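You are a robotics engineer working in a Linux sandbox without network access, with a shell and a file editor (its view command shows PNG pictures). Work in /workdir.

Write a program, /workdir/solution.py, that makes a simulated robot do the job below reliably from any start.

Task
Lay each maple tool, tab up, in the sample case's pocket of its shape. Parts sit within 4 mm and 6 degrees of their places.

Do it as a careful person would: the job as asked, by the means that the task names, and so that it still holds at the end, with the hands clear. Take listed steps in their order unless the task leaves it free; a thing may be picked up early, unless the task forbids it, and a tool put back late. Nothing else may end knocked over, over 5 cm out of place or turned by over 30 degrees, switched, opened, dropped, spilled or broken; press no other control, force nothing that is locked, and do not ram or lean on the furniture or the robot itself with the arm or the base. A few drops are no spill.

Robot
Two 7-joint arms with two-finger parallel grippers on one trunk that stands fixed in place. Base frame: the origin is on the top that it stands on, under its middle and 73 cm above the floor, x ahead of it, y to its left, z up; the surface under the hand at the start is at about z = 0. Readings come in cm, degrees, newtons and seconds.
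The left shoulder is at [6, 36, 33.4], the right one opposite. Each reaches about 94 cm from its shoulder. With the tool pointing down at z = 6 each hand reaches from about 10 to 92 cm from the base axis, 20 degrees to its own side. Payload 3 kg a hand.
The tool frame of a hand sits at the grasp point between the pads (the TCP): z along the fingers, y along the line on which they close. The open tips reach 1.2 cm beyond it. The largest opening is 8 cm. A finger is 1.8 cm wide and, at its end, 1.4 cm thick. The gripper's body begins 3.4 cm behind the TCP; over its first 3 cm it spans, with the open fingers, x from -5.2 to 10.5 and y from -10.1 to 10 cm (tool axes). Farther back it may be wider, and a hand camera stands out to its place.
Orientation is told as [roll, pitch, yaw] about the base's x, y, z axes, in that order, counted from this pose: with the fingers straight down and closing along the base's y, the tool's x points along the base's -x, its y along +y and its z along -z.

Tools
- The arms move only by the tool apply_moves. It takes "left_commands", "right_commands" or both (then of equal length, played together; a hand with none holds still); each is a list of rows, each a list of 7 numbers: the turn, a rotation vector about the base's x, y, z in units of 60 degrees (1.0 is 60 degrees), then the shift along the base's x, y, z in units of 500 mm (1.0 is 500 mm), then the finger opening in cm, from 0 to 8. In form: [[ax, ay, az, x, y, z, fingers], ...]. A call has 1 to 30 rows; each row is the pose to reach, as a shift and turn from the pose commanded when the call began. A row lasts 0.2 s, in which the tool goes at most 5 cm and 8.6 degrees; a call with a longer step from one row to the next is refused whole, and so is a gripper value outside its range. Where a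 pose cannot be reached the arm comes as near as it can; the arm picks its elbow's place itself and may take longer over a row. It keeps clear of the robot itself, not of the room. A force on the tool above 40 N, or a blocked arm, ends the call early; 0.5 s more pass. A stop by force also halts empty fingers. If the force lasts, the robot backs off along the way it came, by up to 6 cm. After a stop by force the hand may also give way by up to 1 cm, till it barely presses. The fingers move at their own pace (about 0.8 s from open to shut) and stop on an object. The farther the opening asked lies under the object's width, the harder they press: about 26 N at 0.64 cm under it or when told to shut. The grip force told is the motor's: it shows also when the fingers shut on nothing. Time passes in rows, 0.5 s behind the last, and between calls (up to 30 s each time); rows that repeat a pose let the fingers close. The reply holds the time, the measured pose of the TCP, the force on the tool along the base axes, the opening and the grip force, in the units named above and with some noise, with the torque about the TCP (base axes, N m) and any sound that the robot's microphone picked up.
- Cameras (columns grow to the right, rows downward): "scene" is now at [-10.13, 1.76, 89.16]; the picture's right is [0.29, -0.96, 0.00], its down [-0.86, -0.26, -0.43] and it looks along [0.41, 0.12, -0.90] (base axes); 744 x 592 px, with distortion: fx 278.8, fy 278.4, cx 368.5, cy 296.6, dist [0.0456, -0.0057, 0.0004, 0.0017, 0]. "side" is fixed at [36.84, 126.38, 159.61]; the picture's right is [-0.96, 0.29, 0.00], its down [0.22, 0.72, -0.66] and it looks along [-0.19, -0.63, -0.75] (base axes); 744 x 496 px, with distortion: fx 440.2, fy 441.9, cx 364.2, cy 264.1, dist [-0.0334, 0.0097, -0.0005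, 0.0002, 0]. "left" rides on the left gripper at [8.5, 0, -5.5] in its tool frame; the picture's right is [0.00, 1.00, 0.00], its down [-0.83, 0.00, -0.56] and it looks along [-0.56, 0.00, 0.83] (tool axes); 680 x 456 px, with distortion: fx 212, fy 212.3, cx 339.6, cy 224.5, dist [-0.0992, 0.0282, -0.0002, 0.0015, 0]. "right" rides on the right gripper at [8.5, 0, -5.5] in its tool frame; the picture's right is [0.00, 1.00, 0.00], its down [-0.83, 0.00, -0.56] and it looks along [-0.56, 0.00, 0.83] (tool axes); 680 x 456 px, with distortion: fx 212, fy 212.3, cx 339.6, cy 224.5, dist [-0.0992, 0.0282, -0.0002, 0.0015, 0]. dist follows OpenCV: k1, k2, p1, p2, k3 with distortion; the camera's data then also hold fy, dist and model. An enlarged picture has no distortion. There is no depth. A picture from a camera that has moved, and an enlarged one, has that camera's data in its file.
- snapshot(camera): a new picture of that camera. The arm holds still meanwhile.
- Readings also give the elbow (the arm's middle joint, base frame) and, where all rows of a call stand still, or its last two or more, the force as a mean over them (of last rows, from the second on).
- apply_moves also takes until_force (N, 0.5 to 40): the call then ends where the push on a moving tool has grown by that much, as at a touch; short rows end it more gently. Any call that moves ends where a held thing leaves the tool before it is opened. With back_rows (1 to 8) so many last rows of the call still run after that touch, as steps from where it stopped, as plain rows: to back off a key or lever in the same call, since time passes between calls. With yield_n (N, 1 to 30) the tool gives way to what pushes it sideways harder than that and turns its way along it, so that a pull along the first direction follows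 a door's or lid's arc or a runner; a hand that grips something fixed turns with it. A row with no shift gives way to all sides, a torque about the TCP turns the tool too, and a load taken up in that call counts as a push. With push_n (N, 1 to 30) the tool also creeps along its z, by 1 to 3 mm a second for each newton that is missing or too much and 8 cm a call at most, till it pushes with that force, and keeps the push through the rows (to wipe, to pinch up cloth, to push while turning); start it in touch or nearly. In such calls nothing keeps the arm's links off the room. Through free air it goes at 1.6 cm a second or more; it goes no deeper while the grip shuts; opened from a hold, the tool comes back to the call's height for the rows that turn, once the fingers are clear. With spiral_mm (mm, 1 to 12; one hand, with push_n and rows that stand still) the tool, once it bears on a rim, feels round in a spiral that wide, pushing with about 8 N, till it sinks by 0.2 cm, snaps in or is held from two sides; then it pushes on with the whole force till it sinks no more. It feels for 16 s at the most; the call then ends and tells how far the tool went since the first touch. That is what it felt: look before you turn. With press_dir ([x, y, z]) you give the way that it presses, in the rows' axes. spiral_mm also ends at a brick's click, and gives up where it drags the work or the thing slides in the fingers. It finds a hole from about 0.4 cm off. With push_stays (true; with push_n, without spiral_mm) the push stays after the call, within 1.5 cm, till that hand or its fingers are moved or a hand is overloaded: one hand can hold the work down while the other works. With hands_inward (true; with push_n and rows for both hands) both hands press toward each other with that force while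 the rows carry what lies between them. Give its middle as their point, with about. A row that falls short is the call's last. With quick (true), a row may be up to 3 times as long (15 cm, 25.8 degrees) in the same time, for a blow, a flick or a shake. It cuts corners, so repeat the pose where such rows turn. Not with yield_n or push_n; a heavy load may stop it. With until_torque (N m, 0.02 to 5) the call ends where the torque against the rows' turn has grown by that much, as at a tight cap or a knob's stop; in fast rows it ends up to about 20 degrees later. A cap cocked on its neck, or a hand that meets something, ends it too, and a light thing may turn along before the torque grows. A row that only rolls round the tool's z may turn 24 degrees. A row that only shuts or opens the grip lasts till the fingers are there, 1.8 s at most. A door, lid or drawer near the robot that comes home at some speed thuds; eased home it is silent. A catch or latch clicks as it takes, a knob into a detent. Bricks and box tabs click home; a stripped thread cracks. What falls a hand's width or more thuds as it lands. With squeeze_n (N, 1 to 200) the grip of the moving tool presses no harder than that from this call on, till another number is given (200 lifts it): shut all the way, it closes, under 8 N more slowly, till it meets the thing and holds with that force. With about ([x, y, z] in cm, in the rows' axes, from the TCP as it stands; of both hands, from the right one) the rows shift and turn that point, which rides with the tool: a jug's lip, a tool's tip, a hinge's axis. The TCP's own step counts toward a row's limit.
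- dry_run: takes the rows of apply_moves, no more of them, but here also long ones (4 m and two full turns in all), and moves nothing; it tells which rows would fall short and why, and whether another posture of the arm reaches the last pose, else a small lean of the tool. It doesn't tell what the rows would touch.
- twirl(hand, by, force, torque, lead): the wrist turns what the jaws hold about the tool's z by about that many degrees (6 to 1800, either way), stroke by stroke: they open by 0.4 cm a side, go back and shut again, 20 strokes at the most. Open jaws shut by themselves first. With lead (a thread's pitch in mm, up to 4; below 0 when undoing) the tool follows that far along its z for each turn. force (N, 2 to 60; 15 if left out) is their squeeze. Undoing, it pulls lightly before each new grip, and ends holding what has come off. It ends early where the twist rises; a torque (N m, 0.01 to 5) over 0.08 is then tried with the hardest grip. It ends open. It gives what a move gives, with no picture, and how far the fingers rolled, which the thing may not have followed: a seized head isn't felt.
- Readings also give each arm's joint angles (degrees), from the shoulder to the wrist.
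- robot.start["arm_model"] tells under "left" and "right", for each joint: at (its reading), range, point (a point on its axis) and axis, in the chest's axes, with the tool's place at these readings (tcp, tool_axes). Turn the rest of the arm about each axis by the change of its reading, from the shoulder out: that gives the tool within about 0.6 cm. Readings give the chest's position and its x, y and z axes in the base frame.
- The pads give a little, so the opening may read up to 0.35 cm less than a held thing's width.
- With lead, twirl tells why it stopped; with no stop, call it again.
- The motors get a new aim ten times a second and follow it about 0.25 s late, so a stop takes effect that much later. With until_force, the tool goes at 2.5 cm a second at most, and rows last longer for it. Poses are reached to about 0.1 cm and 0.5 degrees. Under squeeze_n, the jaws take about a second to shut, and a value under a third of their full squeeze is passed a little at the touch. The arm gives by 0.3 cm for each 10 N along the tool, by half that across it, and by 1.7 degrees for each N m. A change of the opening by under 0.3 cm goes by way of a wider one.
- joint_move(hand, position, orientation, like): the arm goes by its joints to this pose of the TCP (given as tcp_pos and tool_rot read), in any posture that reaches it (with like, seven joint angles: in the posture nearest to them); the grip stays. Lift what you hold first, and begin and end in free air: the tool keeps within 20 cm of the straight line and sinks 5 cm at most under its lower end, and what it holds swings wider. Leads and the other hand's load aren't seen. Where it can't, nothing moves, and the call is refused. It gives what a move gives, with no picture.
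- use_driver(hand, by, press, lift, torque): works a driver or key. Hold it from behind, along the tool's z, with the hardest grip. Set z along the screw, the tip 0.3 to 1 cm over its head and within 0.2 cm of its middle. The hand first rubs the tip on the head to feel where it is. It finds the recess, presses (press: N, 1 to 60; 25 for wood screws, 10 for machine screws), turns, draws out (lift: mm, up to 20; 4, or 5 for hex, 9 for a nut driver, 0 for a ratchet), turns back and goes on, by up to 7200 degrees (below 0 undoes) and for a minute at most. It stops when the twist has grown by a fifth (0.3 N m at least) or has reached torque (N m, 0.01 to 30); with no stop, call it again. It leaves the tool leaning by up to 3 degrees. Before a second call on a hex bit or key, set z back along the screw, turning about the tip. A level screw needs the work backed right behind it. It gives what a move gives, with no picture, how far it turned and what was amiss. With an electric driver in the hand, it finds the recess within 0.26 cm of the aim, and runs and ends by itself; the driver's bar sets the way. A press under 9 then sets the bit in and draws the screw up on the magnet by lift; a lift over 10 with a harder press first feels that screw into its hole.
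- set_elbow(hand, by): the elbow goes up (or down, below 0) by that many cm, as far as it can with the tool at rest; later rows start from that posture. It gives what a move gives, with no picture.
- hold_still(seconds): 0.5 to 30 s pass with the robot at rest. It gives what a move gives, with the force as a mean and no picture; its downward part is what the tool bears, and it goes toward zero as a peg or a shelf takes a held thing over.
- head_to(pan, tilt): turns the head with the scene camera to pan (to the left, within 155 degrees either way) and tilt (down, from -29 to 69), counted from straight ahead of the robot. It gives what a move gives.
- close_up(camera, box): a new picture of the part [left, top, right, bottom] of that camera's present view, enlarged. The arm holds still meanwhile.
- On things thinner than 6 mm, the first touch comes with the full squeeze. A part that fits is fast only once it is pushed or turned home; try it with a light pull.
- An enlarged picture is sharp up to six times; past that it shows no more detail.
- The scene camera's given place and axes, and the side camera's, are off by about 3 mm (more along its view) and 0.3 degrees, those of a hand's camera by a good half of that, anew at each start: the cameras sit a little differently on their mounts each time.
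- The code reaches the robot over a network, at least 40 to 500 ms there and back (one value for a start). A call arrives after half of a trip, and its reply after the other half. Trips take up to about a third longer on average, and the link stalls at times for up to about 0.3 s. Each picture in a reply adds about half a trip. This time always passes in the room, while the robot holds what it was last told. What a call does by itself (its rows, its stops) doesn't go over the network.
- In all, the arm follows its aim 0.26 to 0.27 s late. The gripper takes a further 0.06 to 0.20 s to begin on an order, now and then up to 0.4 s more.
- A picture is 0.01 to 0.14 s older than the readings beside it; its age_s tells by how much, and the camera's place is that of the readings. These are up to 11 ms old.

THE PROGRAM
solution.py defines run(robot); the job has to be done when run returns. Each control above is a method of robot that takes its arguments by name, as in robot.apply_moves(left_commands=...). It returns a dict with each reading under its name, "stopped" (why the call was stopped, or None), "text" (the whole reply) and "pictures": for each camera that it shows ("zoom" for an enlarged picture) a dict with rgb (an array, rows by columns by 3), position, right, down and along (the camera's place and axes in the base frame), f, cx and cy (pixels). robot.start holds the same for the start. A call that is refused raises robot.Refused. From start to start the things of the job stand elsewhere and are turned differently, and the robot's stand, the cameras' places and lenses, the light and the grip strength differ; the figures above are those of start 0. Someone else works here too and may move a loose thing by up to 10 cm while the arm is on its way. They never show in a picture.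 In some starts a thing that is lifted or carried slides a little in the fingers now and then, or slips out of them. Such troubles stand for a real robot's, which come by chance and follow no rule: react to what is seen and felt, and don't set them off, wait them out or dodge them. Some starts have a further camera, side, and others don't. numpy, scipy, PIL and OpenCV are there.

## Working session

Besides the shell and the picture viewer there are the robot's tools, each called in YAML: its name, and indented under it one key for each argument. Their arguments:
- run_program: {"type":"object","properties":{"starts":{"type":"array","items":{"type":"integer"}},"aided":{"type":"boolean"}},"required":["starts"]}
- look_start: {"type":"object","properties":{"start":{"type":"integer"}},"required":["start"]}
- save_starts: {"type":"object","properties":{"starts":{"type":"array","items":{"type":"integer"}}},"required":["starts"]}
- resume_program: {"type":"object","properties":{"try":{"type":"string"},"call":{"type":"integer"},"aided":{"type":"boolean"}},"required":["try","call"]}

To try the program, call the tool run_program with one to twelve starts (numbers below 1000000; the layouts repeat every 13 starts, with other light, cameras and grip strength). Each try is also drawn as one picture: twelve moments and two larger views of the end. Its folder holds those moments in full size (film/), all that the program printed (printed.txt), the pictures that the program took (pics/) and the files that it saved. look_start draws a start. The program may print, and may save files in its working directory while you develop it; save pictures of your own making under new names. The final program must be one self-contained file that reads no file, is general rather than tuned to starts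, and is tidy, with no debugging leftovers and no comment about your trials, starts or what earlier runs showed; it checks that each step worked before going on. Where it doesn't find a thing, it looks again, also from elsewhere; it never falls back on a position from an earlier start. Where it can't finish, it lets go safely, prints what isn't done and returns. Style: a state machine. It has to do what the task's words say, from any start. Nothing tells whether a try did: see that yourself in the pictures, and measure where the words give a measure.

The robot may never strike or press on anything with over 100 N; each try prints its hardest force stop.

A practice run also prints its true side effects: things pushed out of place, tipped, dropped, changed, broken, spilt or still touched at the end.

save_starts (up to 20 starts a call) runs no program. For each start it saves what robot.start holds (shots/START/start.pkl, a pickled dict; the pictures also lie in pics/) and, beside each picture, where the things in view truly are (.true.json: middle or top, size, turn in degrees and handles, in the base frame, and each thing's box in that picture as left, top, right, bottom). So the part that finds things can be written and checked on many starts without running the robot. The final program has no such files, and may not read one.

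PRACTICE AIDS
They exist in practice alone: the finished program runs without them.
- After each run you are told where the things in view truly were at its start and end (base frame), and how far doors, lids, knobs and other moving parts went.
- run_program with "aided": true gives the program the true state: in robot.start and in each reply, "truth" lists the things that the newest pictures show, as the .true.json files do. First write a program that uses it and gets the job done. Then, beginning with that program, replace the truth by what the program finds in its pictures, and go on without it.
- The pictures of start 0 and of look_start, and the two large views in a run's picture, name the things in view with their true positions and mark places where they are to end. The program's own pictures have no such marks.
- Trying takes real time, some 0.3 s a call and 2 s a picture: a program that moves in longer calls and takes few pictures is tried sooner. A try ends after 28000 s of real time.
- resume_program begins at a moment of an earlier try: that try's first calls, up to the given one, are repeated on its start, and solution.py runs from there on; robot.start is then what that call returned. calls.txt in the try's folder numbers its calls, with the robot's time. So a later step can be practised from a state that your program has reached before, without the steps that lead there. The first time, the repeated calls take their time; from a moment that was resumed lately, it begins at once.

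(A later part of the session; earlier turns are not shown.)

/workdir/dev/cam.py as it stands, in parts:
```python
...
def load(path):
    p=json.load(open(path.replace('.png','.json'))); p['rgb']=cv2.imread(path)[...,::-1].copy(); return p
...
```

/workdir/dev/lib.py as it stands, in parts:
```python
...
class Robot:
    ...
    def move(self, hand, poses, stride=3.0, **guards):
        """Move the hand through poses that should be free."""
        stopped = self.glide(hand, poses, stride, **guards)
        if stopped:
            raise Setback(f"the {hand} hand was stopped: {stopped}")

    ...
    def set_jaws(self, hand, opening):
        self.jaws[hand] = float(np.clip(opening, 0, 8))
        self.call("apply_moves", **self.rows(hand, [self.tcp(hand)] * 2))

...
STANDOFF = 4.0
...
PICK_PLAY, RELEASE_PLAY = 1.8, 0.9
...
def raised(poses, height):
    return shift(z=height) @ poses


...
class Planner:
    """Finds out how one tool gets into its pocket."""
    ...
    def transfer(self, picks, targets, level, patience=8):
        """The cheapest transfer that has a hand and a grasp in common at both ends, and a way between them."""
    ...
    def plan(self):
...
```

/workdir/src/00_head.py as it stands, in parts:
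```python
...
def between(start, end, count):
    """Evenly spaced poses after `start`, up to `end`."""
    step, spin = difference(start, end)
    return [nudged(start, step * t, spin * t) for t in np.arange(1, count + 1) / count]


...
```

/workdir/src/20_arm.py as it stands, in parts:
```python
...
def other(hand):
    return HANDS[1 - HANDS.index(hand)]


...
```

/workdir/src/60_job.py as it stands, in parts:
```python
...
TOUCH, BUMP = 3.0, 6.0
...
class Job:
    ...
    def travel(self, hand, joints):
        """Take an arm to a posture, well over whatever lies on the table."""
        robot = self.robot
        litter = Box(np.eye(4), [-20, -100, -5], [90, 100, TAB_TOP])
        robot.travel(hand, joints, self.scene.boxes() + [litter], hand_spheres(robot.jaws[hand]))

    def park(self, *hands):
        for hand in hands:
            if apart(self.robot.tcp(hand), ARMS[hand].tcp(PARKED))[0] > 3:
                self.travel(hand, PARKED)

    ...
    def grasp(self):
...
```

```bash
cd /workdir; cat src/60_job.py; cat dev/devrun.py dev/feas.py dev/build.py
```

```text
# ---------------------------------------------------------------- the job

TOUCH, BUMP = 3.0, 6.0
MOST_ATTEMPTS, MOST_SETBACKS = 10, 60


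class Job:
    """A state machine: each state is a method that gives the next one."""

    def __init__(self, link):
        self.robot, self.scene = Robot(link), None
        self.transfer, self.held = None, None
        self.attempts = {shape: 0 for shape in SHAPES}
        self.setbacks = self.searches = self.inspections = 0

    def run(self):
        state = self.clear_view
        while state is not None:
            try:
                state = state()
            except Setback as setback:
                print(f"{state.__name__}: {setback}")
                self.setbacks += 1
                state = self.recover if self.setbacks < MOST_SETBACKS and state != self.finish else None

    # ---- helpers

    def travel(self, hand, joints):
        """Take an arm to a posture, well over whatever lies on the table."""
        robot = self.robot
        litter = Box(np.eye(4), [-20, -100, -5], [90, 100, TAB_TOP])
        robot.travel(hand, joints, self.scene.boxes() + [litter], hand_spheres(robot.jaws[hand]))

    def park(self, *hands):
        for hand in hands:
            if apart(self.robot.tcp(hand), ARMS[hand].tcp(PARKED))[0] > 3:
                self.travel(hand, PARKED)

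    def locate_leaflet(self, view):
        boxes = case_boxes(self.scene.case)
        guess = spot_leaflet(view, self.scene.case)
        frame = place(guess @ LEAFLET_BOARD, [(x, 0, z) for x in (-25, 25) for z in (-4, 34)])
        close = self.robot.close_up("scene", view, frame, boxes)
        pose, _, agreement = fit_rim([close], LEAFLET_RIM, guess, ROUGH * [3, 3, 0.1, 1, 1, 3],
                                     reaches=(2.5, 1.5, 0.8, 0.4))
        if agreement > 0.3:
            self.scene.leaflet = pose

    def case_close_up(self, lens, case):
        frame = place(case, [(x, y, FOAM_TOP) for x in (-20, 20) for y in (-15, 15)])
        return self.robot.close_up("scene", lens, frame, self.scene.boxes() if self.scene else [])

    def tool_close_up(self, camera, lens, shape, pose):
        points = place(pose, shape.corners)
        frame = np.vstack([points + step for step in 1.2 * np.vstack([np.eye(3), -np.eye(3)])])
        return self.robot.close_up(camera, lens, frame, self.scene.boxes(without=shape))

    def recognise(self, camera, lens, patch):
        """The tool that a patch of wood belongs to, or None."""
        scene, middle = self.scene, patch.mean(0)
        frame = middle + [(x, y, z) for x in (-9, 9) for y in (-9, 9) for z in (0, 3)]
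        view = self.robot.close_up(camera, lens, frame, scene.boxes(margin=0.4))
        patches = [other for other in wood_patches(view, scene.ground)
                   if np.linalg.norm(other - middle, axis=1).min() < 2.5]
        if not patches:
            return None
        guesses = likely_poses(view, patches[0], SHAPES, lambda shape: [np.eye(4)])
        matches = [fit_shape([view], shape, pose) for shape, pose in guesses]
        best = max(matches, key=lambda match: match.score, default=None)
        return best if best and best.good(seen=0.55) else None

    def look(self, camera):
        """Find the tools in this camera's sight that are not accounted for."""
        scene, tried, puzzles = self.scene, [], []
        view = self.robot.snapshot(camera, [])
        while scene.missing:
            view = view.among(scene.boxes(margin=0.7))
            patches = [patch for patch in wood_patches(view, scene.ground) if view.scale(patch[0]) > 2
                       and all(np.linalg.norm(patch.mean(0) - point) > 1.5 for point in tried)]
            if not patches:
                break
            tried.append(patches[0].mean(0))
            match = self.recognise(camera, view, patches[0])
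            if match:
                scene.tools[match.shape] = match.pose
                scene.seated.discard(match.shape)
            else:
                puzzles.append(tried[-1])
        spots = scene.spots()
        before = scene.curiosity.copy()
        scene.curiosity[view.sees(spots) & (view.scale(spots) > 2)] = 0
        for point in puzzles:
            scene.wonder(point, 4, 4)
        return view

    def best_viewpoint(self, hands, points, weights, distances, slants):
        """The hand and posture that show most of the weighted points, or None."""
        robot, boxes, options = self.robot, self.scene.boxes(), []
        targets = points[robot.rng.choice(len(points), 100, p=weights / weights.sum())]
        for hand in hands:
            space = Space(hand, boxes)
            for joints, effort in zip(*viewpoints(robot, space, targets, distances, slants)):
                worth = weights[in_sight_from(robot, hand, joints, points, boxes)].sum()
                options.append((worth / (4 + effort), hand, joints))
        worth, hand, joints = max(options, key=lambda option: option[0], default=(0, None, None))
        return (hand, joints) if worth > 0 else None

    # ---- states: getting to know the table

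    def clear_view(self):
        """Take both hands up and aside, over anything that may stand on the table."""
        robot = self.robot
        unknown = [Box(np.eye(4), *span) for span in (
            ([25, -80, 0], [90, 80, 33]), ([70, -300, 0], [90, 300, 200]), ([-20, -90, 0], [80, 90, 8]))]
        for hand in HANDS:
            x, _, z = robot.tcp(hand)[:3, 3]
            lifted = raised(robot.tcp(hand), max(38 - z, 0))
            robot.glide(hand, [lifted, nudged(lifted, [min(48 - x, 0), 0, 0])])
        for hand in sorted(HANDS, key=lambda hand: ARMS[hand].mirror * robot.tcp(hand)[1, 3]):
            robot.travel(hand, PARKED, unknown, hand_spheres(8))
        return self.find_case

    def find_case(self):
        for pan, tilt in ((0, 62), (25, 55), (-25, 55), (0, 45)):
            self.robot.call("head_to", pan=pan, tilt=tilt)
            view = self.robot.snapshot("scene", [])
            guess = spot_case(view, self.scene.seated if self.scene else [])
            case, _, agreement = fit_rim([self.case_close_up(view, guess)], POCKET_RIMS, guess)
            if agreement > 0.5:
                self.scene = self.scene or Scene(case)
                self.scene.case = case
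                self.locate_leaflet(view)
                return self.calibrate
        print("The sample case was not found.")
        return self.finish

    def calibrate(self):
        """Look at the pockets from several sides, to learn where exactly the case and the hands' cameras are."""
        robot, scene, views = self.robot, self.scene, {}
        for hand in HANDS:
            self.park(other(hand))
            views[hand] = self.views_of_case(hand)
        spread, reaches = ROUGH * [1, 1, 0.1, 1, 1, 1], (1.0, 0.7, 0.45, 0.3, 0.2, 0.2)
        fits = [fit_rim(views[hand], POCKET_RIMS, shift(z=-scene.case[2, 3]) @ scene.case, spread, MOUNT_SPREAD * 2,
                        reaches) for hand in HANDS]
        if min(agreement for _, _, agreement in fits) < 0.5:
            raise Setback("the hands' cameras do not see the case where the head's camera does")
        scene.case = between(fits[0][0], fits[1][0], 2)[0]
        for hand in HANDS:
            robot.mounts[hand] = fit_rim(views[hand], POCKET_RIMS, scene.case, FIXED, MOUNT_SPREAD * 2, reaches)[1]
        return self.survey

    def views_of_case(self, hand, count=5):
        robot, boxes, views = self.robot, self.scene.boxes(), []
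        points = place(self.scene.case, POCKET_RIMS[::25, :3]) + 0.1 * UP

        def worth(joints, effort):
            camera = robot.lens(hand, ARMS[hand].tcp(joints)).pose
            novelty = min((np.hypot(*np.divide(apart(camera, view.pose), (12, 60))) for view in views), default=1)
            return in_sight_from(robot, hand, joints, points, boxes).mean() * min(novelty, 2) - effort / 12

        for _ in range(3 * count):
            options = list(zip(*viewpoints(robot, Space(hand, boxes), points, (13, 24), (0, 40))))
            if options and len(views) < count:
                self.travel(hand, max(options, key=lambda option: worth(*option))[0])
                views.append(robot.snapshot(hand, boxes))
        if not views:
            raise Setback(f"the {hand} hand cannot look into the case")
        return views

    def survey(self):
        """Look over the table from the head."""
        robot, scene = self.robot, self.scene
        self.park(*HANDS)
        view = robot.snapshot("scene", [])
        _, mount, agreement = fit_rim([self.case_close_up(view, scene.case)], POCKET_RIMS, scene.case, FIXED,
                                      MOUNT_SPREAD * 4, (1.0, 0.7, 0.45, 0.3, 0.2))
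        if agreement < 0.5:
            return self.find_case
        robot.mounts["scene"] = mount
        self.locate_leaflet(view)
        self.look("scene")
        return self.choose

    def search(self):
        """Look with a hand where the head cannot see."""
        scene = self.scene
        self.searches += 1
        spots = scene.spots()
        covered = np.any([box.distance(spots) < 0.2 for box in scene.boxes()], 0)
        weights = scene.curiosity * ~covered
        found = weights.any() and self.best_viewpoint(HANDS, spots[weights > 0], weights[weights > 0], (18, 38), (0, 50))
        if not found:
            scene.curiosity[:] = 1
            return self.survey
        hand, joints = found
        self.park(other(hand))
        self.travel(hand, joints)
        self.look(hand)
        return self.choose

    # ---- states: moving a tool

    def choose(self):
        scene = self.scene
        if scene.missing and self.searches < 25:
            return self.search
        for shape in SHAPES:
            if shape in scene.tools and shape not in scene.seated and self.attempts[shape] < MOST_ATTEMPTS:
                self.transfer = Planner(scene, shape, self.robot.rng).plan()
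                if self.transfer:
                    self.attempts[shape] += 1
                    return self.approach
        return self.inspect

    def approach(self):
        """Bring the open hand over the tool, and look where exactly the tool is."""
        robot, scene, transfer = self.robot, self.scene, self.transfer
        hand, shape, expected = transfer.hand, transfer.shape, scene.tools[transfer.shape]
        self.park(other(hand))
        self.travel(hand, transfer.posture)
        robot.set_jaws(hand, transfer.grasp.width + PICK_PLAY)
        match = fit_shape([self.tool_close_up(hand, robot.lens(hand), shape, expected)], shape, expected)
        if not match.good(seen=0.2):
            print(f"The {shape.name} is not where it was.")
            scene.lose(shape, expected[:3, 3])
            self.searches = 0
            self.look(hand)
            return self.choose
        scene.tools[shape] = match.pose
        return self.grasp if apart(match.pose, expected)[0] < 0.8 else self.choose

    def grasp(self):
        robot, scene, transfer = self.robot, self.scene, self.transfer
        hand, shape = transfer.hand, transfer.shape
        pose = scene.tools[shape] @ transfer.grasp.pose
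        robot.move(hand, [raised(pose, STANDOFF * 0.6)])
        robot.move(hand, [pose], stride=0.5, until_force=BUMP)
        robot.set_jaws(hand, 0)
        if not -0.5 < robot.width(hand) - transfer.grasp.width < 0.35:
            raise Setback(f"the jaws closed to {robot.width(hand)} cm on the {shape.name}")
        self.held = inverse(robot.tcp(hand)) @ scene.tools.pop(shape)
        return self.carry

    def measure_held(self):
        """Look how the tool sits in the fingers."""
        robot, hand, shape = self.robot, self.transfer.hand, self.transfer.shape
        tcp = robot.tcp(hand)
        view = self.tool_close_up(hand, robot.lens(hand), shape, tcp @ self.held)
        match = fit_shape([view], shape, tcp @ self.held)
        slid = fit_shape([view], shape, tcp @ self.held, SLID, tcp)
        if slid.agreement > match.agreement + 0.1:
            match = slid
        if match.agreement < 0.6:
            raise Setback(f"the {shape.name} does not sit in the fingers as it should")
        self.held = inverse(tcp) @ match.pose

    def carry(self):
        robot, transfer = self.robot, self.transfer
        hand, shape, target = transfer.hand, transfer.shape, transfer.target
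        robot.move(hand, [raised(robot.tcp(hand), STANDOFF)], stride=1.2)
        self.measure_held()
        grip, width = inverse(self.held), transfer.grasp.width
        path = level_carry(robot.space(hand, self.scene.boxes()), robot.joints(hand), target @ transfer.grasp.pose,
                           hover_height(target), loaded_spheres(shape, grip, width),
                           hand_spheres(width + RELEASE_PLAY), robot.rng)
        if path is None:
            raise Setback(f"there is no way to carry the {shape.name}")
        robot.move(hand, path)
        return self.seat if target[2, 3] > 1 else self.set_down

    def seat(self):
        """Lower the tool into its pocket; where it meets the foam instead, line it up anew."""
        robot, hand, target = self.robot, self.transfer.hand, self.transfer.target
        depth = FOAM_TOP - POCKET_FLOOR
        self.measure_held()
        robot.move(hand, [raised(target @ inverse(self.held), depth + 0.7)], stride=1.0)
        for offset in ((0, 0), (0, 0), (0.12, 0), (-0.12, 0), (0, 0.12), (0, -0.12)):
            self.measure_held()
            goal = target @ shift(*offset) @ inverse(self.held)
            robot.settle(hand, raised(goal, depth + 0.4), self.held[:3, 3])
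            robot.glide(hand, [raised(goal, -0.4)], stride=0.2, until_force=TOUCH)
            if (robot.tcp(hand) @ self.held)[2, 3] < POCKET_FLOOR + 0.5:
                return self.release
            robot.move(hand, [raised(goal, depth + 0.5)])
        raise Setback(f"the {self.transfer.shape.name} does not go into its pocket")

    def set_down(self):
        robot, hand = self.robot, self.transfer.hand
        self.measure_held()
        goal = self.transfer.target @ inverse(self.held)
        robot.move(hand, [raised(goal, 1.2)], stride=1.0)
        robot.glide(hand, [raised(goal, -0.5)], stride=0.25, until_force=TOUCH)
        return self.release

    def release(self):
        """Let go, rise, and look how the tool lies."""
        robot, scene, hand, shape = self.robot, self.scene, self.transfer.hand, self.transfer.shape
        target, self.held = self.transfer.target, None
        robot.set_jaws(hand, self.transfer.grasp.width + RELEASE_PLAY)
        scene.tools[shape] = target
        robot.move(hand, [raised(robot.tcp(hand), hover_height(target))], stride=1.2)
        match = fit_shape([self.tool_close_up(hand, robot.lens(hand), shape, target)], shape, target)
        if not match.good(seen=0.1):
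            scene.lose(shape, target[:3, 3])
            self.searches = 0
        elif target[2, 3] > 1:
            scene.seated.add(shape)
            print(f"The {shape.name} is in its pocket.")
        else:
            scene.tools[shape] = match.pose
        return self.choose

    def recover(self):
        robot, transfer = self.robot, self.transfer
        if self.scene is None:
            return self.clear_view
        if transfer:
            hand, shape = transfer.hand, transfer.shape
            if self.held is not None and robot.width(hand) > 0.3:
                robot.glide(hand, [raised(robot.tcp(hand), 1.5 - robot.tcp(hand)[2, 3])], stride=0.4, until_force=TOUCH)
            if robot.jaws[hand] == 0:
                self.scene.lose(shape, robot.tcp(hand)[:3, 3])
                self.searches = 0
                robot.set_jaws(hand, transfer.grasp.width + PICK_PLAY)
            self.held = self.transfer = None
            robot.glide(hand, [raised(robot.tcp(hand), STANDOFF)], stride=1.2)
        return self.choose

    # ---- states: ending

    def inspect(self):
        self.park(*HANDS)
        view = self.case_close_up(self.robot.snapshot("scene", []), self.scene.case)
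        return self.finish

    def finish(self):
        left = [shape.name for shape in SHAPES if not self.scene or shape not in self.scene.seated]
        print(f"Not in the case: {', '.join(left)}." if left else "All tools are in their pockets.")


def run(robot):
    Job(robot).run()
"""dev wrapper round the real job: logs truth beside the estimates and keeps the views"""
import pickle,time,traceback,lib
from lib import *
from spy import Spy
np.set_printoptions(precision=2,suppress=True,linewidth=170)
def tpose(t): return shift(*t['centre'][:2],t['foot_top_z'][0] if t.get('tilt',0)<2 else t['centre'][2]-1.75)@turn(z=t['yaw'])
def err(a,b): d,r=difference(b,a);return np.r_[d,r]
def go(link,keep=True,setup=None):
    link=Spy(link);J=Job(link);R=J.robot;T=link.T;out=[]
    orig=R.view
    def view(camera,picture,boxes):
        v=orig(camera,picture,boxes);v.idx=len(out);v.call=link.n
        pic={k:x for k,x in picture.items() if k!='rgb'};pic['jpg']=cv2.imencode('.png',picture['rgb'])[1] if keep else None
        out.append(dict(tag=J.tag,call=link.n,hand=camera,pic=pic,carrier=v.carrier,mount=v.mount,spheres=v.spheres,truth=dict(T),
            held=J.held,shape=J.transfer and J.transfer.shape.name,case=J.scene and J.scene.case,leaflet=J.scene and J.scene.leaflet,tools=J.scene and {s.name:p for s,p in J.scene.tools.items()},fits=[]))
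        return v
    R.view=view
    fs=lib.fit_shape
    def fit(views,shape,pose,spread=LYING,*a,**k):
        m=fs(views,shape,pose,spread,*a,**k);t=T.get('maple '+shape.name)
        out[views[0].idx]['fits'].append((shape.name,pose,m.pose,m.agreement,m.seen))
        if J.tag not in('survey','search','look') or m.good(.55):
            link.note('fit',shape.name,'view',views[0].idx,f'ag {m.agreement:.2f} seen {m.seen:.2f} moved',err(m.pose,pose),*(('err',err(m.pose,tpose(t)),'tilt',t.get('tilt')) if t else ()))
        return m
    lib.fit_shape=fit
    fr=lib.fit_rim
    def rim(views,r,pose,*a,**k):
        p,m,g=fr(views,r,pose,*a,**k);link.note('rim',len(r),p[:3,3],round(heading(p),2),'mount',err(m,views[0].mount),round(g,2));return p,m,g
    lib.fit_rim=rim
    def wrap(name):
        f=getattr(J,name)
        def g(*a,**k):
            old=J.tag;J.tag=name;t0=time.process_time();tr=J.transfer
            if name!='look': link.note('STATE',name,tr.shape.name if tr else '')
            try: r=f(*a,**k)
            except Setback as e: link.note('SETBACK',name,e);raise
            if name=='look': J.tag=old
            if name=='choose' and J.transfer is not tr and J.transfer:
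                tr=J.transfer;link.note('PLAN',tr.shape.name,tr.hand,'w',round(tr.grasp.width,1),'gcost',round(tr.grasp.cost,1),'cost',round(tr.cost,1),'slant',round(180-slant(tr.grasp.pose)),'to',tr.target[:3,3],tr.posture.round(),'cpu',round(time.process_time()-t0,1))
            return r
        g.__name__=name;setattr(J,name,g)
    J.tag=''
    for n in STATES:
        if hasattr(J,n): wrap(n)
    if setup: setup(J,link)
    try: J.run()
    except Exception: traceback.print_exc(file=link.f);link.f.flush();print(traceback.format_exc())
    link.note('cpu',time.process_time())
    pickle.dump(out,open('out.pkl','wb'))
STATES='clear_view find_case calibrate survey search choose approach grasp carry seat set_down release recover inspect finish look examine rescue drag'.split()
from cam import *
from lib import *
import time,sys
np.set_printoptions(precision=1,suppress=True,linewidth=150)
S={s.name:s for s in SHAPES}
def tpose(t): return shift(*t['centre'][:2])@turn(z=t['yaw'])
LEAF={0:(63.8,-22.6,-91),3:(65.9,-24.6,-90),4:(64,-45,-90),5:(61.8,-48.2,-91),8:(64,-45,-90),9:(65,-42.1,-90),11:(64,-45,-90)}
def world(s):
    T=truth(s);sc=Scene(tpose(T['sample case']))
    l=T.get('leaflet');x,y,a=(*l['centre'][:2],l['yaw']) if l else LEAF[s]
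    sc.leaflet=shift(x,y)@turn(z=a)@shift(0,-9.65)
    sc.tools={sh:tpose(T['maple '+sh.name]) for sh in SHAPES}
    return sc
if __name__=='__main__':
  rng=np.random.default_rng(0)
  for s in map(int,sys.argv[1:]):
    sc=world(s)
    for sh in SHAPES:
      for k in range(4):
        t0=time.time();p=sc.tools[sh];tr=plan_transfer(sc,sh,rng);tm=round(time.time()-t0,1)
        if tr is None: print(s,sh.name,p[:2,3],round(heading(p)),'NONE',tm,flush=True);break
        if tr.cost>5 or tr.target[2,3]<1 or k: print(s,sh.name,p[:2,3],round(heading(p)),tr.hand,round(tr.grasp.cost,1),round(tr.cost,1),tr.posture.round(),'stage' if tr.target[2,3]<1 else '',tr.target[:2,3],tm,flush=True)
        sc.tools[sh]=tr.target
        if tr.target[2,3]>1: break
      sc.tools[sh]=sc.seats(sh)[0]
import glob,sys
def text(): return ''.join(open(f).read() for f in sorted(glob.glob('/workdir/src/*.py')))
if __name__=='__main__':
    open('/workdir/dev/lib.py','w').write(text())
    if len(sys.argv)>1: open('/workdir/solution.py','w').write(text())
```

```bash
cd /workdir; python - <<'E'
import re
p='src/60_job.py';s=open(p).read()
s=s.replace("""        self.park(other(hand))
        self.travel(hand, transfer.posture)
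        robot.set_jaws(hand, transfer.grasp.width + PICK_PLAY)
""","""        self.park(other(hand))
        robot.set_jaws(hand, transfer.grasp.opening)
        self.travel(hand, transfer.posture)
""")
s=s.replace("""        pose = scene.tools[shape] @ transfer.grasp.pose
        robot.move(hand, [raised(pose, STANDOFF * 0.6)])
        robot.move(hand, [pose], stride=0.5, until_force=BUMP)
""","""        standoff, entry = scene.tools[shape] @ [transfer.grasp.standoff, transfer.grasp.entry]
        robot.move(hand, between(standoff, entry, 5)[1:2])
        robot.move(hand, [entry], stride=0.5, until_force=BUMP)
""")
open(p,'w').write(s)
p='dev/feas.py';s=open(p).read()
s=s.replace("plan_transfer(sc,sh,rng)","Planner(sc,sh,rng).plan()")
open(p,'w').write(s)
E
python dev/build.py; cat solution.py; cat dev/spy.py; ls; ls runs | tail
```

```text
import sys; sys.path.insert(0,'/workdir/dev')
import devrun
def run(link): devrun.go(link)
import pickle,numpy as np,time
class Spy:
    """dev wrapper: logs calls, keeps pictures and truth"""
    def __init__(s,link):
        s._l=link;s.Refused=link.Refused;s.start=link.start;s.f=open('log.txt','w');s.T={};s.n=0;s.pics=[];s._u(link.start)
    def _u(s,r):
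        for t in r.get('truth',[]): s.T[t['name']]=t
    def note(s,*a): print('   #',*a,file=s.f,flush=True)
    def __getattr__(s,name):
        fn=getattr(s._l,name)
        def call(**k):
            h=k.get('hand') or k.get('camera') or ('left' if 'left_commands' in k else 'right')
            a={}
            for x,v in k.items():
                if x.endswith('commands'): a['rows']=len(v);a['last']=(np.array(v[-1])*[60,60,60,50,50,50,1]).round(2).tolist()
                elif x not in('hand','camera'): a[x]=np.round(v,1).tolist()
            try: r=fn(**k)
            except s.Refused as e:
                print('REFUSED',name,h,a,e,file=s.f,flush=True);raise
            if name=='dry_run': print('dry',h,a,r['text'][:300].replace('\n','|'),file=s.f,flush=True);return r
            s.n+=1;s._u(r)
            o=[r.get(h+x) for x in('_tcp_pos','_tool_rot','_joint angles','_gripper_width','_force')] if h in('left','right') else []
            extra=[l for l in r['text'].split('\n') if l and not l.startswith(('left_','right_','t:','chest','head pan'))] if name not in('snapshot','close_up') else ''
            print(s.n,r.get('t'),name,h,a,'->',*o,r.get('stopped') or '',extra or '',file=s.f,flush=True)
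            return r
        return call
dev
pics
runs
shots
solution.py
src
start0
v
007_start4
008_start9
009_start9
010_start9
011_start0
011_start1
011_start2
011_start3
011_start5
011_start6
```

run_program:
  starts: [0,2]
  aided: true

```text
start 0: the program ran to its end; ended at 3784 s after 2157 calls; force stops 0; side effects: none; picture: runs/012_start0/film.png
truly, at the start (base frame, cm): maple open spanner middle [27.8, -21.0, 1.8], turned 85.0 degrees; maple mallet middle [12.0, 51.7, 1.8], turned -26.0 degrees; maple stubby driver middle [16.8, -25.0, 1.8], turned -55.0 degrees; maple tape measure middle [13.4, 61.1, 1.8], turned 9.0 degrees; maple pliers middle [34.1, -5.5, 1.8], turned -24.0 degrees; maple ring spanner middle [32.1, 45.6, 1.8], turned 144.0 degrees; maple plumb bob middle [35.8, 65.6, 1.8], turned 19.0 degrees; maple dusting brush middle [15.1, 6.5, 1.8], turned 72.0 degrees; maple magnifier middle [38.5, -26.1, 1.8], turned 52.0 degrees; maple clamp middle [32.0, 74.8, 1.8], turned 57.0 degrees; maple try square middle [50.9, 47.0, 1.8], turned 78.0 degrees; maple angle key middle [45.2, -6.2, 1.8], turned -67.0 degrees; maple pocket level middle [43.0, 52.5, 1.8], turned 70.0 degrees; sample case lid middle [51.9, 20.0, 18.5], turned to 102.0 degrees (shut 0.0, open 102.0); sample case middle [32.5, 20.0, 3.2], turned -90.0 degrees; sample case latch middle [17.9, 20.0, 3.7], turned to 125.0 degrees (shut 0.0, open 125.0)
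truly, at the end (base frame, cm): maple open spanner middle [41.7, 28.3, 6.4], turned -90.0 degrees; maple mallet middle [40.7, 11.0, 6.4], turned -90.0 degrees; maple stubby driver middle [37.7, 29.8, 6.4], turned -89.0 degrees; maple tape measure middle [35.5, 19.9, 6.4], turned -89.0 degrees; maple pliers middle [34.6, 10.1, 6.4], turned -90.0 degrees; maple ring spanner middle [33.6, 30.0, 6.4], turned -90.0 degrees; maple plumb bob middle [30.9, 20.3, 6.4], turned -90.0 degrees; maple dusting brush middle [30.3, 9.5, 6.4], turned -90.0 degrees; maple magnifier middle [28.6, 31.0, 6.4], turned -90.0 degrees; maple clamp middle [26.5, 19.6, 6.4], turned -90.0 degrees; maple try square middle [25.5, 9.3, 6.4], turned -90.0 degrees; maple angle key middle [23.8, 30.5, 7.0], turned -91.0 degrees; maple pocket level middle [23.5, 11.2, 6.4], turned -90.0 degrees
truly, parts that move: sample case lid turns from 0 (shut) to 102 (open) degrees: 102 at the start, 102 to 102 on the way, 102 at the end; sample case latch turns from 0 (shut) to 125 (open) degrees: 125 at the start, 125 to 125 on the way, 125 at the end
et
The stubby driver is not where it was.
The stubby driver is not where it was.
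The stubby driver is not where it was.
The stubby driver is not where it was.
The stubby driver is not where it was.
The mallet is not where it was.
carry: there is no way to carry the mallet
carry: there is no way to carry the mallet
The mallet is not where it was.
The mallet is not where it was.
The mallet is not where it was.
The mallet is not where it was.
The mallet is not where it was.
The open spanner is not where it was.
The open spanner is not where it was.
The open spanner is not where it was.
The open spanner is not where it was.
The open spanner is not where it was.
The open spanner is not where it was.
The open spanner is not where it was.
The open spanner is not where it was.
The open spanner is not where it was.
carry: there is no way to carry the ring spanner
The ring spanner is not where it was.
The ring spanner is not where it was.
The pliers is in its pocket.
The ring spanner is not where it was.
The ring spanner is not where it was.
The ring spanner is not where it was.
The ring spanner is not where it was.
The ring spanner is not where it was.
The tape measure is not where it was.
The tape measure is not where it was.
The tape measure is not where it was.
The tape measure is not where it was.
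The tape measure is not where it was.
The tape measure is not where it was.
The tape measure is not where it was.
The tape measure is not where it was.
The tape measure is not where it was.
The magnifier is in its pocket.
The plumb bob is in its pocket.
seat: the clamp does not sit in the fingers as it should
The clamp is not where it was.
The clamp is not where it was.
The clamp is not where it was.
The clamp is not where it was.
The clamp is not where it was.
The clamp is not where it was.
The clamp is not where it was.
The clamp is not where it was.
The clamp is not where it was.
The dusting brush is in its pocket.
The pocket level is in its pocket.
carry: there is no way to carry the angle key
carry: there is no way to carry the angle key
seat: the angle key does not go into its pocket
grasp: the jaws closed to 0.01 cm on the angle key
seat: the angle key does not go into its pocket
seat: the angle key does not go into its pocket
The angle key is not where it was.
The angle key is not where it was.
The angle key is not where it was.
The try square is in its pocket.
Not in the case: stubby driver, mallet, open spanner, ring spanner, tape measure, clamp, angle key.

start 2: the program ran to its end; ended at 2234 s after 1315 calls; force stops 0; side effects: none; picture: runs/012_start2/film.png
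truly, at the start (base frame, cm): maple open spanner middle [17.8, -24.1, 1.8], turned -106.0 degrees; maple mallet middle [24.6, 49.4, 1.8], turned 70.0 degrees; maple stubby driver middle [33.4, -11.3, 1.8], turned 74.0 degrees; maple tape measure middle [27.9, 66.4, 1.8], turned -59.0 degrees; maple pliers middle [43.6, -6.3, 1.8], turned -74.0 degrees; maple ring spanner middle [8.5, 13.9, 1.8], turned 87.0 degrees; maple plumb bob middle [55.5, 62.8, 1.8], turned -108.0 degrees; maple dusting brush middle [41.0, -22.6, 1.8], turned -13.0 degrees; maple magnifier middle [30.0, -29.2, 1.8], turned 4.0 degrees; maple clamp middle [40.1, 57.5, 1.8], turned 6.0 degrees; maple try square middle [47.4, 47.2, 1.8], turned -98.0 degrees; maple angle key middle [9.7, -9.3, 1.8], turned 69.0 degrees; maple pocket level middle [39.4, 71.6, 1.8], turned 141.0 degrees; sample case lid middle [51.9, 20.0, 18.5], turned to 102.0 degrees (shut 0.0, open 102.0); sample case middle [32.5, 20.0, 3.2], turned -90.0 degrees; leaflet middle [64.3, -22.1, 13.3], turned -89.0 degrees
truly, at the end (base frame, cm): maple open spanner middle [41.8, 28.3, 6.4], turned -90.0 degrees; maple mallet middle [40.9, 10.9, 6.4], turned -90.0 degrees; maple stubby driver middle [37.5, 29.8, 6.4], turned -90.0 degrees; maple tape measure middle [35.4, 19.9, 6.4], turned -91.0 degrees; maple pliers middle [34.5, 10.0, 6.4], turned -90.0 degrees; maple ring spanner middle [33.6, 29.8, 6.4], turned -90.0 degrees; maple plumb bob middle [31.0, 20.3, 6.4], turned -90.0 degrees; maple dusting brush middle [30.3, 9.4, 6.4], turned -90.0 degrees; maple magnifier middle [28.7, 30.9, 6.4], turned -90.0 degrees; maple clamp middle [26.4, 19.5, 6.4], turned -90.0 degrees; maple try square middle [25.5, 9.3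, 6.4], turned -90.0 degrees; maple angle key middle [23.8, 30.5, 6.4], turned -91.0 degrees; maple pocket level middle [23.6, 11.1, 6.4], turned 90.0 degrees
truly, parts that move: sample case lid turns from 0 (shut) to 102 (open) degrees: 102 at the start, 102 to 102 on the way, 102 at the end; sample case latch turns from 0 (shut) to 125 (open) degrees: 125 at the start, 125 to 125 on the way, 125 at the end
The stubby driver is not where it was.
The stubby driver is not where it was.
The stubby driver is not where it was.
The stubby driver is not where it was.
The stubby driver is not where it was.
The stubby driver is not where it was.
The stubby driver is not where it was.
The stubby driver is not where it was.
The stubby driver is not where it was.
The mallet is in its pocket.
The open spanner is not where it was.
The open spanner is not where it was.
The open spanner is not where it was.
The open spanner is not where it was.
The open spanner is not where it was.
The open spanner is not where it was.
The open spanner is not where it was.
The open spanner is not where it was.
The ring spanner is in its pocket.
The pliers is in its pocket.
The tape measure is not where it was.
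The tape measure is not where it was.
The tape measure is not where it was.
The tape measure is not where it was.
The tape measure is not where it was.
The tape measure is not where it was.
The tape measure is not where it was.
The tape measure is not where it was.
The tape measure is not where it was.
The magnifier is not where it was.
The magnifier is not where it was.
carry: there is no way to carry the magnifier
The magnifier is in its pocket.
carry: there is no way to carry the plumb bob
The plumb bob is in its pocket.
The clamp is not where it was.
The clamp is not where it was.
The clamp is not where it was.
The clamp is not where it was.
The clamp is not where it was.
The clamp is not where it was.
The clamp is not where it was.
The clamp is not where it was.
The clamp is not where it was.
The dusting brush is in its pocket.
The pocket level is in its pocket.
The angle key is in its pocket.
The try square is in its pocket.
Not in the case: stubby driver, open spanner, tape measure, clamp.
```

```bash
cd /workdir; grep -n "STATE approach" runs/012_start2/log.txt | head -3; sed -n '/STATE approach/,$p' runs/012_start2/log.txt | cut -c1-260 | head -70; du -sh runs/012*; python - <<'E'
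import pickle
o=pickle.load(open('/workdir/runs/012_start2/out.pkl','rb'))
print(len(o))
for k,t in o[-1]['truth'].items(): print(k,{a:t[a] for a in t if a in('centre','yaw','foot_top_z','tilt')})
E
```

```text
102:   # STATE approach stubby driver
161:   # STATE approach stubby driver
244:   # STATE approach stubby driver
   # STATE approach stubby driver
71 112.3 joint_move left {'position': [14.2, 82.8, 40.0], 'orientation': [0.0, 0.0, 80.0], 'like': [-80.0, -15.0, 0.0, 125.0, 0.0, 70.0, 0.0]} -> [14.21, 82.77, 40.02] [0.0, 0.1, 80.1] [-79.3, -14.9, -0.7, 124.9, -0.2, 70.2, 0.2] 7.99 [-0.6, 0.2, -0.3]  
72 113.8 apply_moves right {'rows': 2, 'last': [0.0, 0.0, 0.0, 0.0, 0.0, 0.0, 5.7]} -> [14.22, -82.79, 40.0] [0.2, 0.1, -79.9] [-77.5, -14.9, -2.4, 124.8, -0.5, 70.2, 0.3] 5.71 [0.9, 0.5, 0.4]  ["right joints allow a turn about the tool's z of: [120.0, -250.0]
73 115.8 joint_move right {'position': [42.0, -66.4, 26.8], 'orientation': [0.0, 0.1, 1.6], 'like': [-38.6, -8.3, -1.6, 138.3, -0.3, 50.0, -41.6]} -> [41.99, -66.4, 26.72] [-0.1, 0.3, 1.8] [-40.3, -8.2, 0.2, 138.3, -0.3, 50.1, -41.7] 5.71 [0.6, -1.0, 0.2]  
74 118.0 joint_move right {'position': [48.4, -36.4, 15.3], 'orientation': [0.0, 0.1, 83.1], 'like': [0.3, -1.7, -0.8, 151.8, -0.2, 29.8, -83.5]} -> [48.4, -36.34, 15.35] [0.0, 0.4, 83.1] [-6.8, -1.7, 6.5, 151.8, -0.4, 30.0, -83.1] 5.71 [0.8, 0.2, 0.1]  
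75 120.2 joint_move right {'position': [32.6, -14.3, 7.0], 'orientation': [-0.0, 0.0, 164.5], 'like': [39.2, 5.0, -0.0, 165.4, 0.0, 9.7, -125.4]} -> [32.58, -14.28, 6.97] [0.3, -0.1, 164.7] [37.7, 5.1, 1.3, 165.2, -1.4, 10.0, -124.4] 5.71 [0.1, -0.4, -0.8]  
76 None close_up right {'box': [185, 159, 412, 312]} -> None None None None None  
   # fit stubby driver view 33 ag 0.80 seen 1.00 moved [-0.07 -0.08 -0.   -0.    0.   -0.38] err [-0.03 -0.09 -0.   -0.    0.    0.16] tilt 0
   # STATE grasp stubby driver
77 121.4 apply_moves right {'rows': 1, 'last': [0.26, -0.18, -0.54, -0.06, -0.09, -1.57, 5.7]} -> [32.51, -14.39, 5.5] [-0.3, 0.2, 164.0] [37.6, 8.6, 1.2, 165.1, -1.5, 5.9, -123.8] 5.71 [0.4, 0.3, -0.1]  ["right joints allow a turn about the tool's z of: [290.
78 123.3 apply_moves right {'rows': 6, 'last': [-0.23, 0.27, 0.16, 0.01, 0.02, -2.5, 5.7], 'until_force': 6.0} -> [32.57, -14.38, 2.98] [-0.2, -0.3, 164.0] [36.8, 14.9, 1.6, 163.4, -2.1, 1.7, -123.6] 5.71 [0.2, 0.6, -0.7]  ["right joints allow a turn about the
79 124.6 apply_moves right {'rows': 2, 'last': [0.0, 0.0, 0.0, 0.0, 0.0, 0.0, 0.0]} -> [32.57, -14.35, 2.98] [-0.2, -0.2, 164.1] [37.1, 14.9, 1.4, 163.4, -2.2, 1.6, -123.5] 3.94 [-0.6, -1.0, 1.8]  ["right joints allow a turn about the tool's z of: [300.0, -130
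   # STATE carry stubby driver
80 126.1 apply_moves right {'rows': 4, 'last': [0.0, 0.0, 0.0, 0.0, 0.0, 4.0, 0.0]} -> [32.58, -14.39, 6.88] [0.0, -0.2, 164.0] [35.1, 5.2, 3.6, 165.4, -0.9, 9.5, -124.4] 3.94 [-0.4, -0.2, 0.0]  ["right joints allow a turn about the tool's z of: [290.0, -90.0]
81 None close_up right {'box': [146, 195, 436, 389]} -> None None None None None  
   # fit stubby driver view 34 ag 0.68 seen 0.85 moved [-0.14 -0.48 -0.   -0.    0.   -0.15] err [-0.07 -0.02 -0.01 -0.19  0.06 -0.09] tilt 0
   # fit stubby driver view 34 ag 0.60 seen 0.88 moved [-0.12  0.01 -0.09 -0.32  0.78  0.23] err [-0.04  0.46 -0.1  -0.51  0.83  0.28] tilt 0
82 130.8 apply_moves right {'rows': 18, 'last': [-0.1, -0.07, -89.77, -7.19, 19.39, 5.22, 0.0]} -> [25.45, 5.03, 12.16] [0.2, 0.1, 74.8] [45.0, 7.9, 18.8, 146.3, -5.2, 26.5, -6.6] 3.94 [0.3, -0.1, -0.9]  ["right joints allow a turn about the tool's z of: [130.
83 135.1 apply_moves right {'rows': 18, 'last': [-0.11, -0.22, -74.78, 12.15, 27.87, -0.06, 0.0]} -> [37.54, 32.91, 12.05] [-0.3, 0.0, -0.3] [64.1, 52.5, 2.0, 69.3, -2.0, 58.4, 66.6] 3.94 [-0.3, 0.8, 0.2]  ["right joints allow a turn about the tool's z of: [60
   # STATE seat stubby driver
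84 None close_up right {'box': [151, 193, 445, 390]} -> None None None None None  
   # fit stubby driver view 35 ag 0.71 seen 0.85 moved [-0.04  0.03 -0.    0.   -0.   -0.05] err [ 0.03  0.07  0.07 -0.1   0.2  -0.44] tilt 0
   # fit stubby driver view 35 ag 0.85 seen 0.86 moved [ 0.01  0.01 -0.06  0.36  0.03  0.07] err [ 0.08  0.05  0.01  0.26  0.23 -0.32] tilt 0
85 136.7 apply_moves right {'rows': 3, 'last': [-0.26, -0.23, 0.34, -0.0, -0.54, -2.57, 0.0]} -> [37.57, 32.36, 9.47] [-0.2, -0.1, -0.2] [63.9, 53.8, 2.0, 71.2, -2.1, 55.2, 66.4] 3.94 [-0.1, 1.1, -0.1]  ["right joints allow a turn about the tool's z of: [60.0,
86 None close_up right {'box': [152, 193, 444, 389]} -> None None None None None  
   # fit stubby driver view 36 ag 0.89 seen 0.87 moved [-0.01 -0.03  0.    0.    0.    0.09] err [ 0.11  0.08 -0.07  0.36  0.13 -0.13] tilt 0
   # fit stubby driver view 36 ag 0.91 seen 0.86 moved [-0.03 -0.01  0.01  0.19  0.2   0.23] err [ 0.09  0.1  -0.06  0.55  0.32  0.01] tilt 0
87 137.9 apply_moves right {'rows': 1, 'last': [-0.36, -0.13, 0.15, -0.02, 0.04, -0.29, 0.0]} -> [37.51, 32.39, 9.21] [-0.7, -0.6, -0.2] [64.3, 54.2, 1.6, 70.8, -2.5, 55.4, 66.9] 3.94 [-0.5, 0.3, 0.2]  ["right joints allow a turn about the tool's z of: [60.0, 
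88 140.7 apply_moves right {'rows': 12, 'last': [0.15, 0.37, 0.15, 0.04, 0.01, -2.28, 0.0], 'until_force': 3.0} -> [37.53, 32.4, 7.62] [-0.7, 0.0, 0.3] [64.0, 56.0, 1.9, 70.0, -2.4, 54.7, 66.1] 3.94 [0.3, -0.2, 0.5] stopped in row 10 (right hand): the force on
   # STATE release stubby driver
89 142.0 apply_moves right {'rows': 2, 'last': [0.0, 0.0, 0.0, 0.0, 0.0, 0.0, 4.8]} -> [37.53, 32.4, 7.61] [-0.7, 0.0, 0.3] [64.0, 56.0, 1.9, 70.0, -2.4, 54.7, 66.1] 4.82 [-1.2, 0.7, 0.4]  ["right joints allow a turn about the tool's z of: [60.0, -290.0]"]
90 143.7 apply_moves right {'rows': 5, 'last': [0.0, 0.0, 0.0, 0.0, 0.0, 4.8, 4.8]} -> [37.48, 32.36, 12.39] [-0.7, -0.1, 0.3] [63.9, 51.3, 2.1, 71.0, -2.3, 58.3, 66.2] 4.82 [-0.4, 0.4, 0.1]  ["right joints allow a turn about the tool's z of: [60.0, -290.0]"]
91 None close_up right {'box': [202, 155, 416, 298]} -> None None None None None  
   # fit stubby driver view 37 ag 0.71 seen 0.54 moved [ 0.22  0.05  0.   -0.    0.   -1.05] err [ 0.32  0.05 -0.3  -0.   -0.   -1.03] tilt 0
   # STATE choose stubby driver
   # STATE search stubby driver
92 146.7 joint_move right {'position': [52.6, 37.5, 42.7], 'orientation': [42.6, -7.7, -26.3], 'like': [52.4, 41.9, 8.7, 60.0, -11.4, 35.5, 86.5]} -> [52.53, 37.55, 42.65] [42.6, -7.9, -26.0] [52.9, 41.9, 7.9, 60.0, -10.5, 35.4, 85.8] 4.82 [-0.4, 0.9, 0.3]  
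93 149.5 joint_move right {'position': [70.5, -6.6, 35.1], 'orientation': [12.8, -16.8, -32.4], 'like': [17.1, 18.0, 9.6, 98.1, -14.2, 45.1, 64.7]} -> [70.53, -6.55, 35.19] [12.9, -16.8, -32.4] [18.0, 17.9, 8.6, 98.0, -13.6, 45.0, 64.3] 4.82 [-0.1, 1.1, 0.2]  
94 152.2 joint_move right {'position': [52.0, -45.8, 26.2], 'orientation': [-14.6, -4.9, -39.3], 'like': [-18.2, -5.9, 10.6, 136.1, -17.1, 54.6, 42.8]} -> [52.11, -45.82, 26.17] [-14.8, -4.9, -39.1] [-17.5, -5.7, 10.0, 136.0, -17.4, 54.6, 42.9] 4.82 [0.5, -0.2
95 154.8 joint_move right {'position': [38.9, -70.6, 32.9], 'orientation': [-8.8, -0.4, -61.1], 'like': [-49.1, -10.5, 5.3, 130.6, -8.6, 62.3, 21.4]} -> [39.01, -70.54, 32.89] [-9.0, -0.3, -61.0] [-47.3, -10.3, 3.8, 130.4, -9.0, 62.5, 21.8] 4.82 [-1.0, 0.0, 0.
96 156.5 joint_move right {'position': [14.2, -82.8, 40.0], 'orientation': [-0.0, 0.0, -80.0], 'like': [-80.0, -15.0, 0.0, 125.0, 0.0, 70.0, 0.0]} -> [14.26, -82.74, 40.01] [-0.1, -0.2, -79.9] [-77.1, -15.2, -2.6, 125.2, -0.8, 69.8, 0.6] 4.82 [0.0, 0.1, 0.9]  
97 159.0 joint_move left {'position': [28.8, 91.3, 33.7], 'orientation': [-9.7, 0.2, 2.2], 'like': [-69.4, 14.0, 0.8, 97.7, 3.6, 77.3, -67.5]} -> [28.9, 91.29, 33.72] [-9.7, 0.1, 2.0] [-70.3, 14.0, 1.8, 97.8, 3.4, 77.2, -67.5] 7.99 [-0.3, 0.2, -0.7]  
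98 161.5 joint_move left {'position': [44.5, 92.3, 21.0], 'orientation': [-7.1, -18.7, -74.4], 'like': [-59.7, 43.0, 2.3, 70.5, 7.3, 84.5, -135.2]} -> [44.54, 92.25, 20.97] [-7.1, -18.8, -74.6] [-59.8, 43.0, 2.5, 70.5, 7.2, 84.6, -135.3] 7.99 [-0.9, 0.4, -0.6]
99 None snapshot left {} -> None None None None None  
100 None close_up left {'box': [220, 269, 333, 345]} -> None None None None None  
   # STATE choose stubby driver
   # STATE search stubby driver
101 165.2 joint_move left {'position': [45.5, 70.3, 25.8], 'orientation': [-23.4, -12.3, -60.1], 'like': [-44.3, 15.4, 1.3, 106.8, 5.4, 83.5, -107.4]} -> [45.47, 70.24, 25.84] [-23.3, -12.1, -60.2] [-46.4, 15.3, 3.7, 107.0, 4.8, 83.3, -107.0] 7.99 [-0.6, 0.1, 
102 167.1 joint_move left {'position': [34.5, 50.2, 25.0], 'orientation': [-33.3, 2.9, -50.2], 'like': [-28.8, -12.2, 0.0, 143.1, 3.7, 82.4, -79.6]} -> [34.44, 50.23, 25.06] [-33.0, 3.0, -50.1] [-29.3, -12.6, 0.5, 143.4, 3.7, 82.1, -79.6] 7.99 [-1.0, 0.0, -0.2
103 None snapshot left {} -> None None None None None  
104 None close_up left {'box': [258, 194, 449, 323]} -> None None None None None  
   # STATE choose stubby driver
   # STATE search stubby driver
105 171.0 joint_move left {'position': [38.0, 37.9, 33.8], 'orientation': [-1.0, -16.8, -120.6], 'like': [-8.1, -34.2, -2.0, 149.1, 11.3, 77.1, -134.1]} -> [37.95, 37.88, 33.78] [-1.1, -16.9, -120.7] [-7.2, -34.1, -2.8, 149.0, 10.8, 77.2, -133.8] 7.99 [-0.7, 0
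106 None snapshot left {} -> None None None None None  
107 None close_up left {'box': [224, 27, 485, 202]} -> None None None None None  
   # fit stubby driver view 43 ag 0.82 seen 1.00 moved [-0.08 -0.5  -0.   -0.    0.   -0.08] err [ 0.22  0.41  1.15 -0.    0.   -0.08] tilt 0
   # STATE choose stubby driver
   # PLAN stubby driver right w 3.9 gcost 3.0 cost 4.0 slant 0 to [37.6 29.8  4.3] [ 52.  55.  20.  67. -19.  61.  74.] cpu 0.2
   # STATE approach stubby driver
108 175.2 joint_move left {'position': [35.2, 62.8, 37.1], 'orientation': [-7.9, -2.7, -20.1], 'like': [-43.6, -24.6, -1.4, 137.0, 5.4, 73.6, -66.9]} -> [35.21, 62.85, 37.1] [-7.9, -2.9, -20.0] [-40.8, -24.6, -3.9, 137.0, 4.5, 73.5, -66.0] 7.99 [-0.6, -0.5, 0.
109 177.7 joint_move left {'position': [14.2, 82.8, 40.0], 'orientation': [0.0, 0.0, 80.0], 'like': [-80.0, -15.0, 0.0, 125.0, 0.0, 70.0, 0.0]} -> [14.2, 82.8, 39.99] [0.1, 0.1, 80.3] [-78.0, -14.9, -1.9, 124.9, -0.6, 70.2, 0.7] 7.99 [-0.2, -1.0, 0.1]  
110 179.7 apply_moves right {'rows': 2, 'last': [0.0, 0.0, 0.0, 0.0, 0.0, 0.0, 5.7]} -> [14.27, -82.8, 40.03] [0.0, -0.2, -79.9] [-77.0, -15.1, -2.8, 125.1, -0.7, 69.8, 0.5] 5.74 [0.3, 0.3, -0.1]  ["right joints allow a turn about the tool's z of: [120.0, -250
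111 182.4 joint_move right {'position': [40.8, -76.2, 40.5], 'orientation': [-5.4, -2.7, -61.2], 'like': [-50.2, -6.1, 2.9, 115.2, -5.9, 69.7, 16.0]} -> [40.69, -76.14, 40.48] [-5.4, -2.8, -61.1] [-51.0, -6.3, 3.6, 115.5, -5.9, 69.5, 15.9] 5.74 [0.6, 0.3, 0.6]
112 184.8 joint_move right {'position': [61.9, -54.1, 40.3], 'orientation': [-7.7, -6.9, -42.1], 'like': [-23.4, 3.0, 8.6, 105.3, -11.2, 69.5, 31.5]} -> [61.82, -54.15, 40.35] [-7.7, -6.9, -42.3] [-33.1, 3.1, 18.5, 105.1, -11.8, 69.8, 31.9] 5.74 [0.2, 0.0, 0.2
113 187.6 joint_move right {'position': [68.3, -14.8, 39.3], 'orientation': [-6.2, -12.1, -18.7], 'like': [8.9, 15.3, 15.1, 91.6, -17.8, 69.7, 48.4]} -> [68.35, -14.85, 39.32] [-6.1, -12.1, -18.7] [8.9, 15.2, 15.0, 91.7, -17.6, 69.5, 48.2] 5.74 [-0.5, -0.3, 0.
114 189.4 joint_move right {'position': [47.9, 22.9, 37.7], 'orientation': [-0.3, -15.2, 1.9], 'like': [41.2, 27.6, 21.7, 77.9, -24.4, 69.8, 65.4]} -> [47.8, 22.85, 37.66] [-0.6, -15.4, 1.6] [40.9, 27.5, 22.2, 78.1, -25.0, 70.1, 66.0] 5.74 [0.0, -0.2, -0.1]  
115 191.9 joint_move right {'position': [37.7, 33.3, 12.7], 'orientation': [0.0, -0.0, -0.1], 'like': [52.3, 54.9, 20.3, 67.3, -18.9, 61.0, 73.9]} -> [37.72, 33.26, 12.75] [0.0, -0.2, -0.2] [52.7, 54.6, 19.6, 67.6, -18.4, 60.6, 73.8] 5.74 [-0.2, 0.3, 0.1]  
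116 None close_up right {'box': [185, 159, 413, 312]} -> None None None None None  
   # fit stubby driver view 44 ag 0.42 seen 1.00 moved [-0.3  -0.36  0.    0.    0.    0.3 ] err [-0.08  0.05  1.15 -0.    0.    0.22] tilt 0
617M	runs/012_start0
355M	runs/012_start2
470
maple open spanner {'centre': [41.8, 28.3, 6.4], 'yaw': -90.0, 'tilt': 0, 'foot_top_z': [4.6, 8.1]}
maple mallet {'centre': [40.9, 10.9, 6.4], 'yaw': -90.0, 'tilt': 0, 'foot_top_z': [4.6, 8.1]}
maple stubby driver {'centre': [37.5, 29.8, 6.4], 'yaw': -90.0, 'tilt': 0, 'foot_top_z': [4.6, 8.1]}
maple tape measure {'centre': [35.4, 19.9, 6.4], 'yaw': -91.0, 'tilt': 0, 'foot_top_z': [4.6, 8.1]}
maple pliers {'centre': [34.5, 10.0, 6.4], 'yaw': -90.0, 'tilt': 0, 'foot_top_z': [4.6, 8.1]}
maple ring spanner {'centre': [33.6, 29.8, 6.4], 'yaw': -90.0, 'tilt': 0, 'foot_top_z': [4.6, 8.1]}
maple plumb bob {'centre': [31.0, 20.3, 6.4], 'yaw': -90.0, 'tilt': 0, 'foot_top_z': [4.6, 8.1]}
maple dusting brush {'centre': [30.3, 9.4, 6.4], 'yaw': -90.0, 'tilt': 0, 'foot_top_z': [4.6, 8.1]}
maple magnifier {'centre': [28.7, 30.9, 6.4], 'yaw': -90.0, 'tilt': 0, 'foot_top_z': [4.6, 8.1]}
maple clamp {'centre': [26.4, 19.5, 6.4], 'yaw': -90.0, 'tilt': 0, 'foot_top_z': [4.6, 8.1]}
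maple try square {'centre': [25.5, 9.3, 6.4], 'yaw': -90.0, 'tilt': 0, 'foot_top_z': [4.6, 8.1]}
maple angle key {'centre': [23.8, 30.5, 6.4], 'yaw': -91.0, 'tilt': 0, 'foot_top_z': [4.6, 8.1]}
maple pocket level {'centre': [23.6, 11.1, 6.4], 'yaw': 90.0, 'tilt': 0, 'foot_top_z': [4.6, 8.1]}
sample case lid {'centre': [51.9, 20.0, 18.5]}
sample case {'centre': [32.5, 20.0, 3.2], 'yaw': -90.0, 'tilt': 0, 'foot_top_z': [0.0, 6.4]}
leaflet {'centre': [64.3, -22.1, 13.3], 'yaw': -89.0, 'tilt': 0, 'foot_top_z': [0.0, 26.5]}
sample case latch {'centre': [17.9, 20.0, 3.7]}
```

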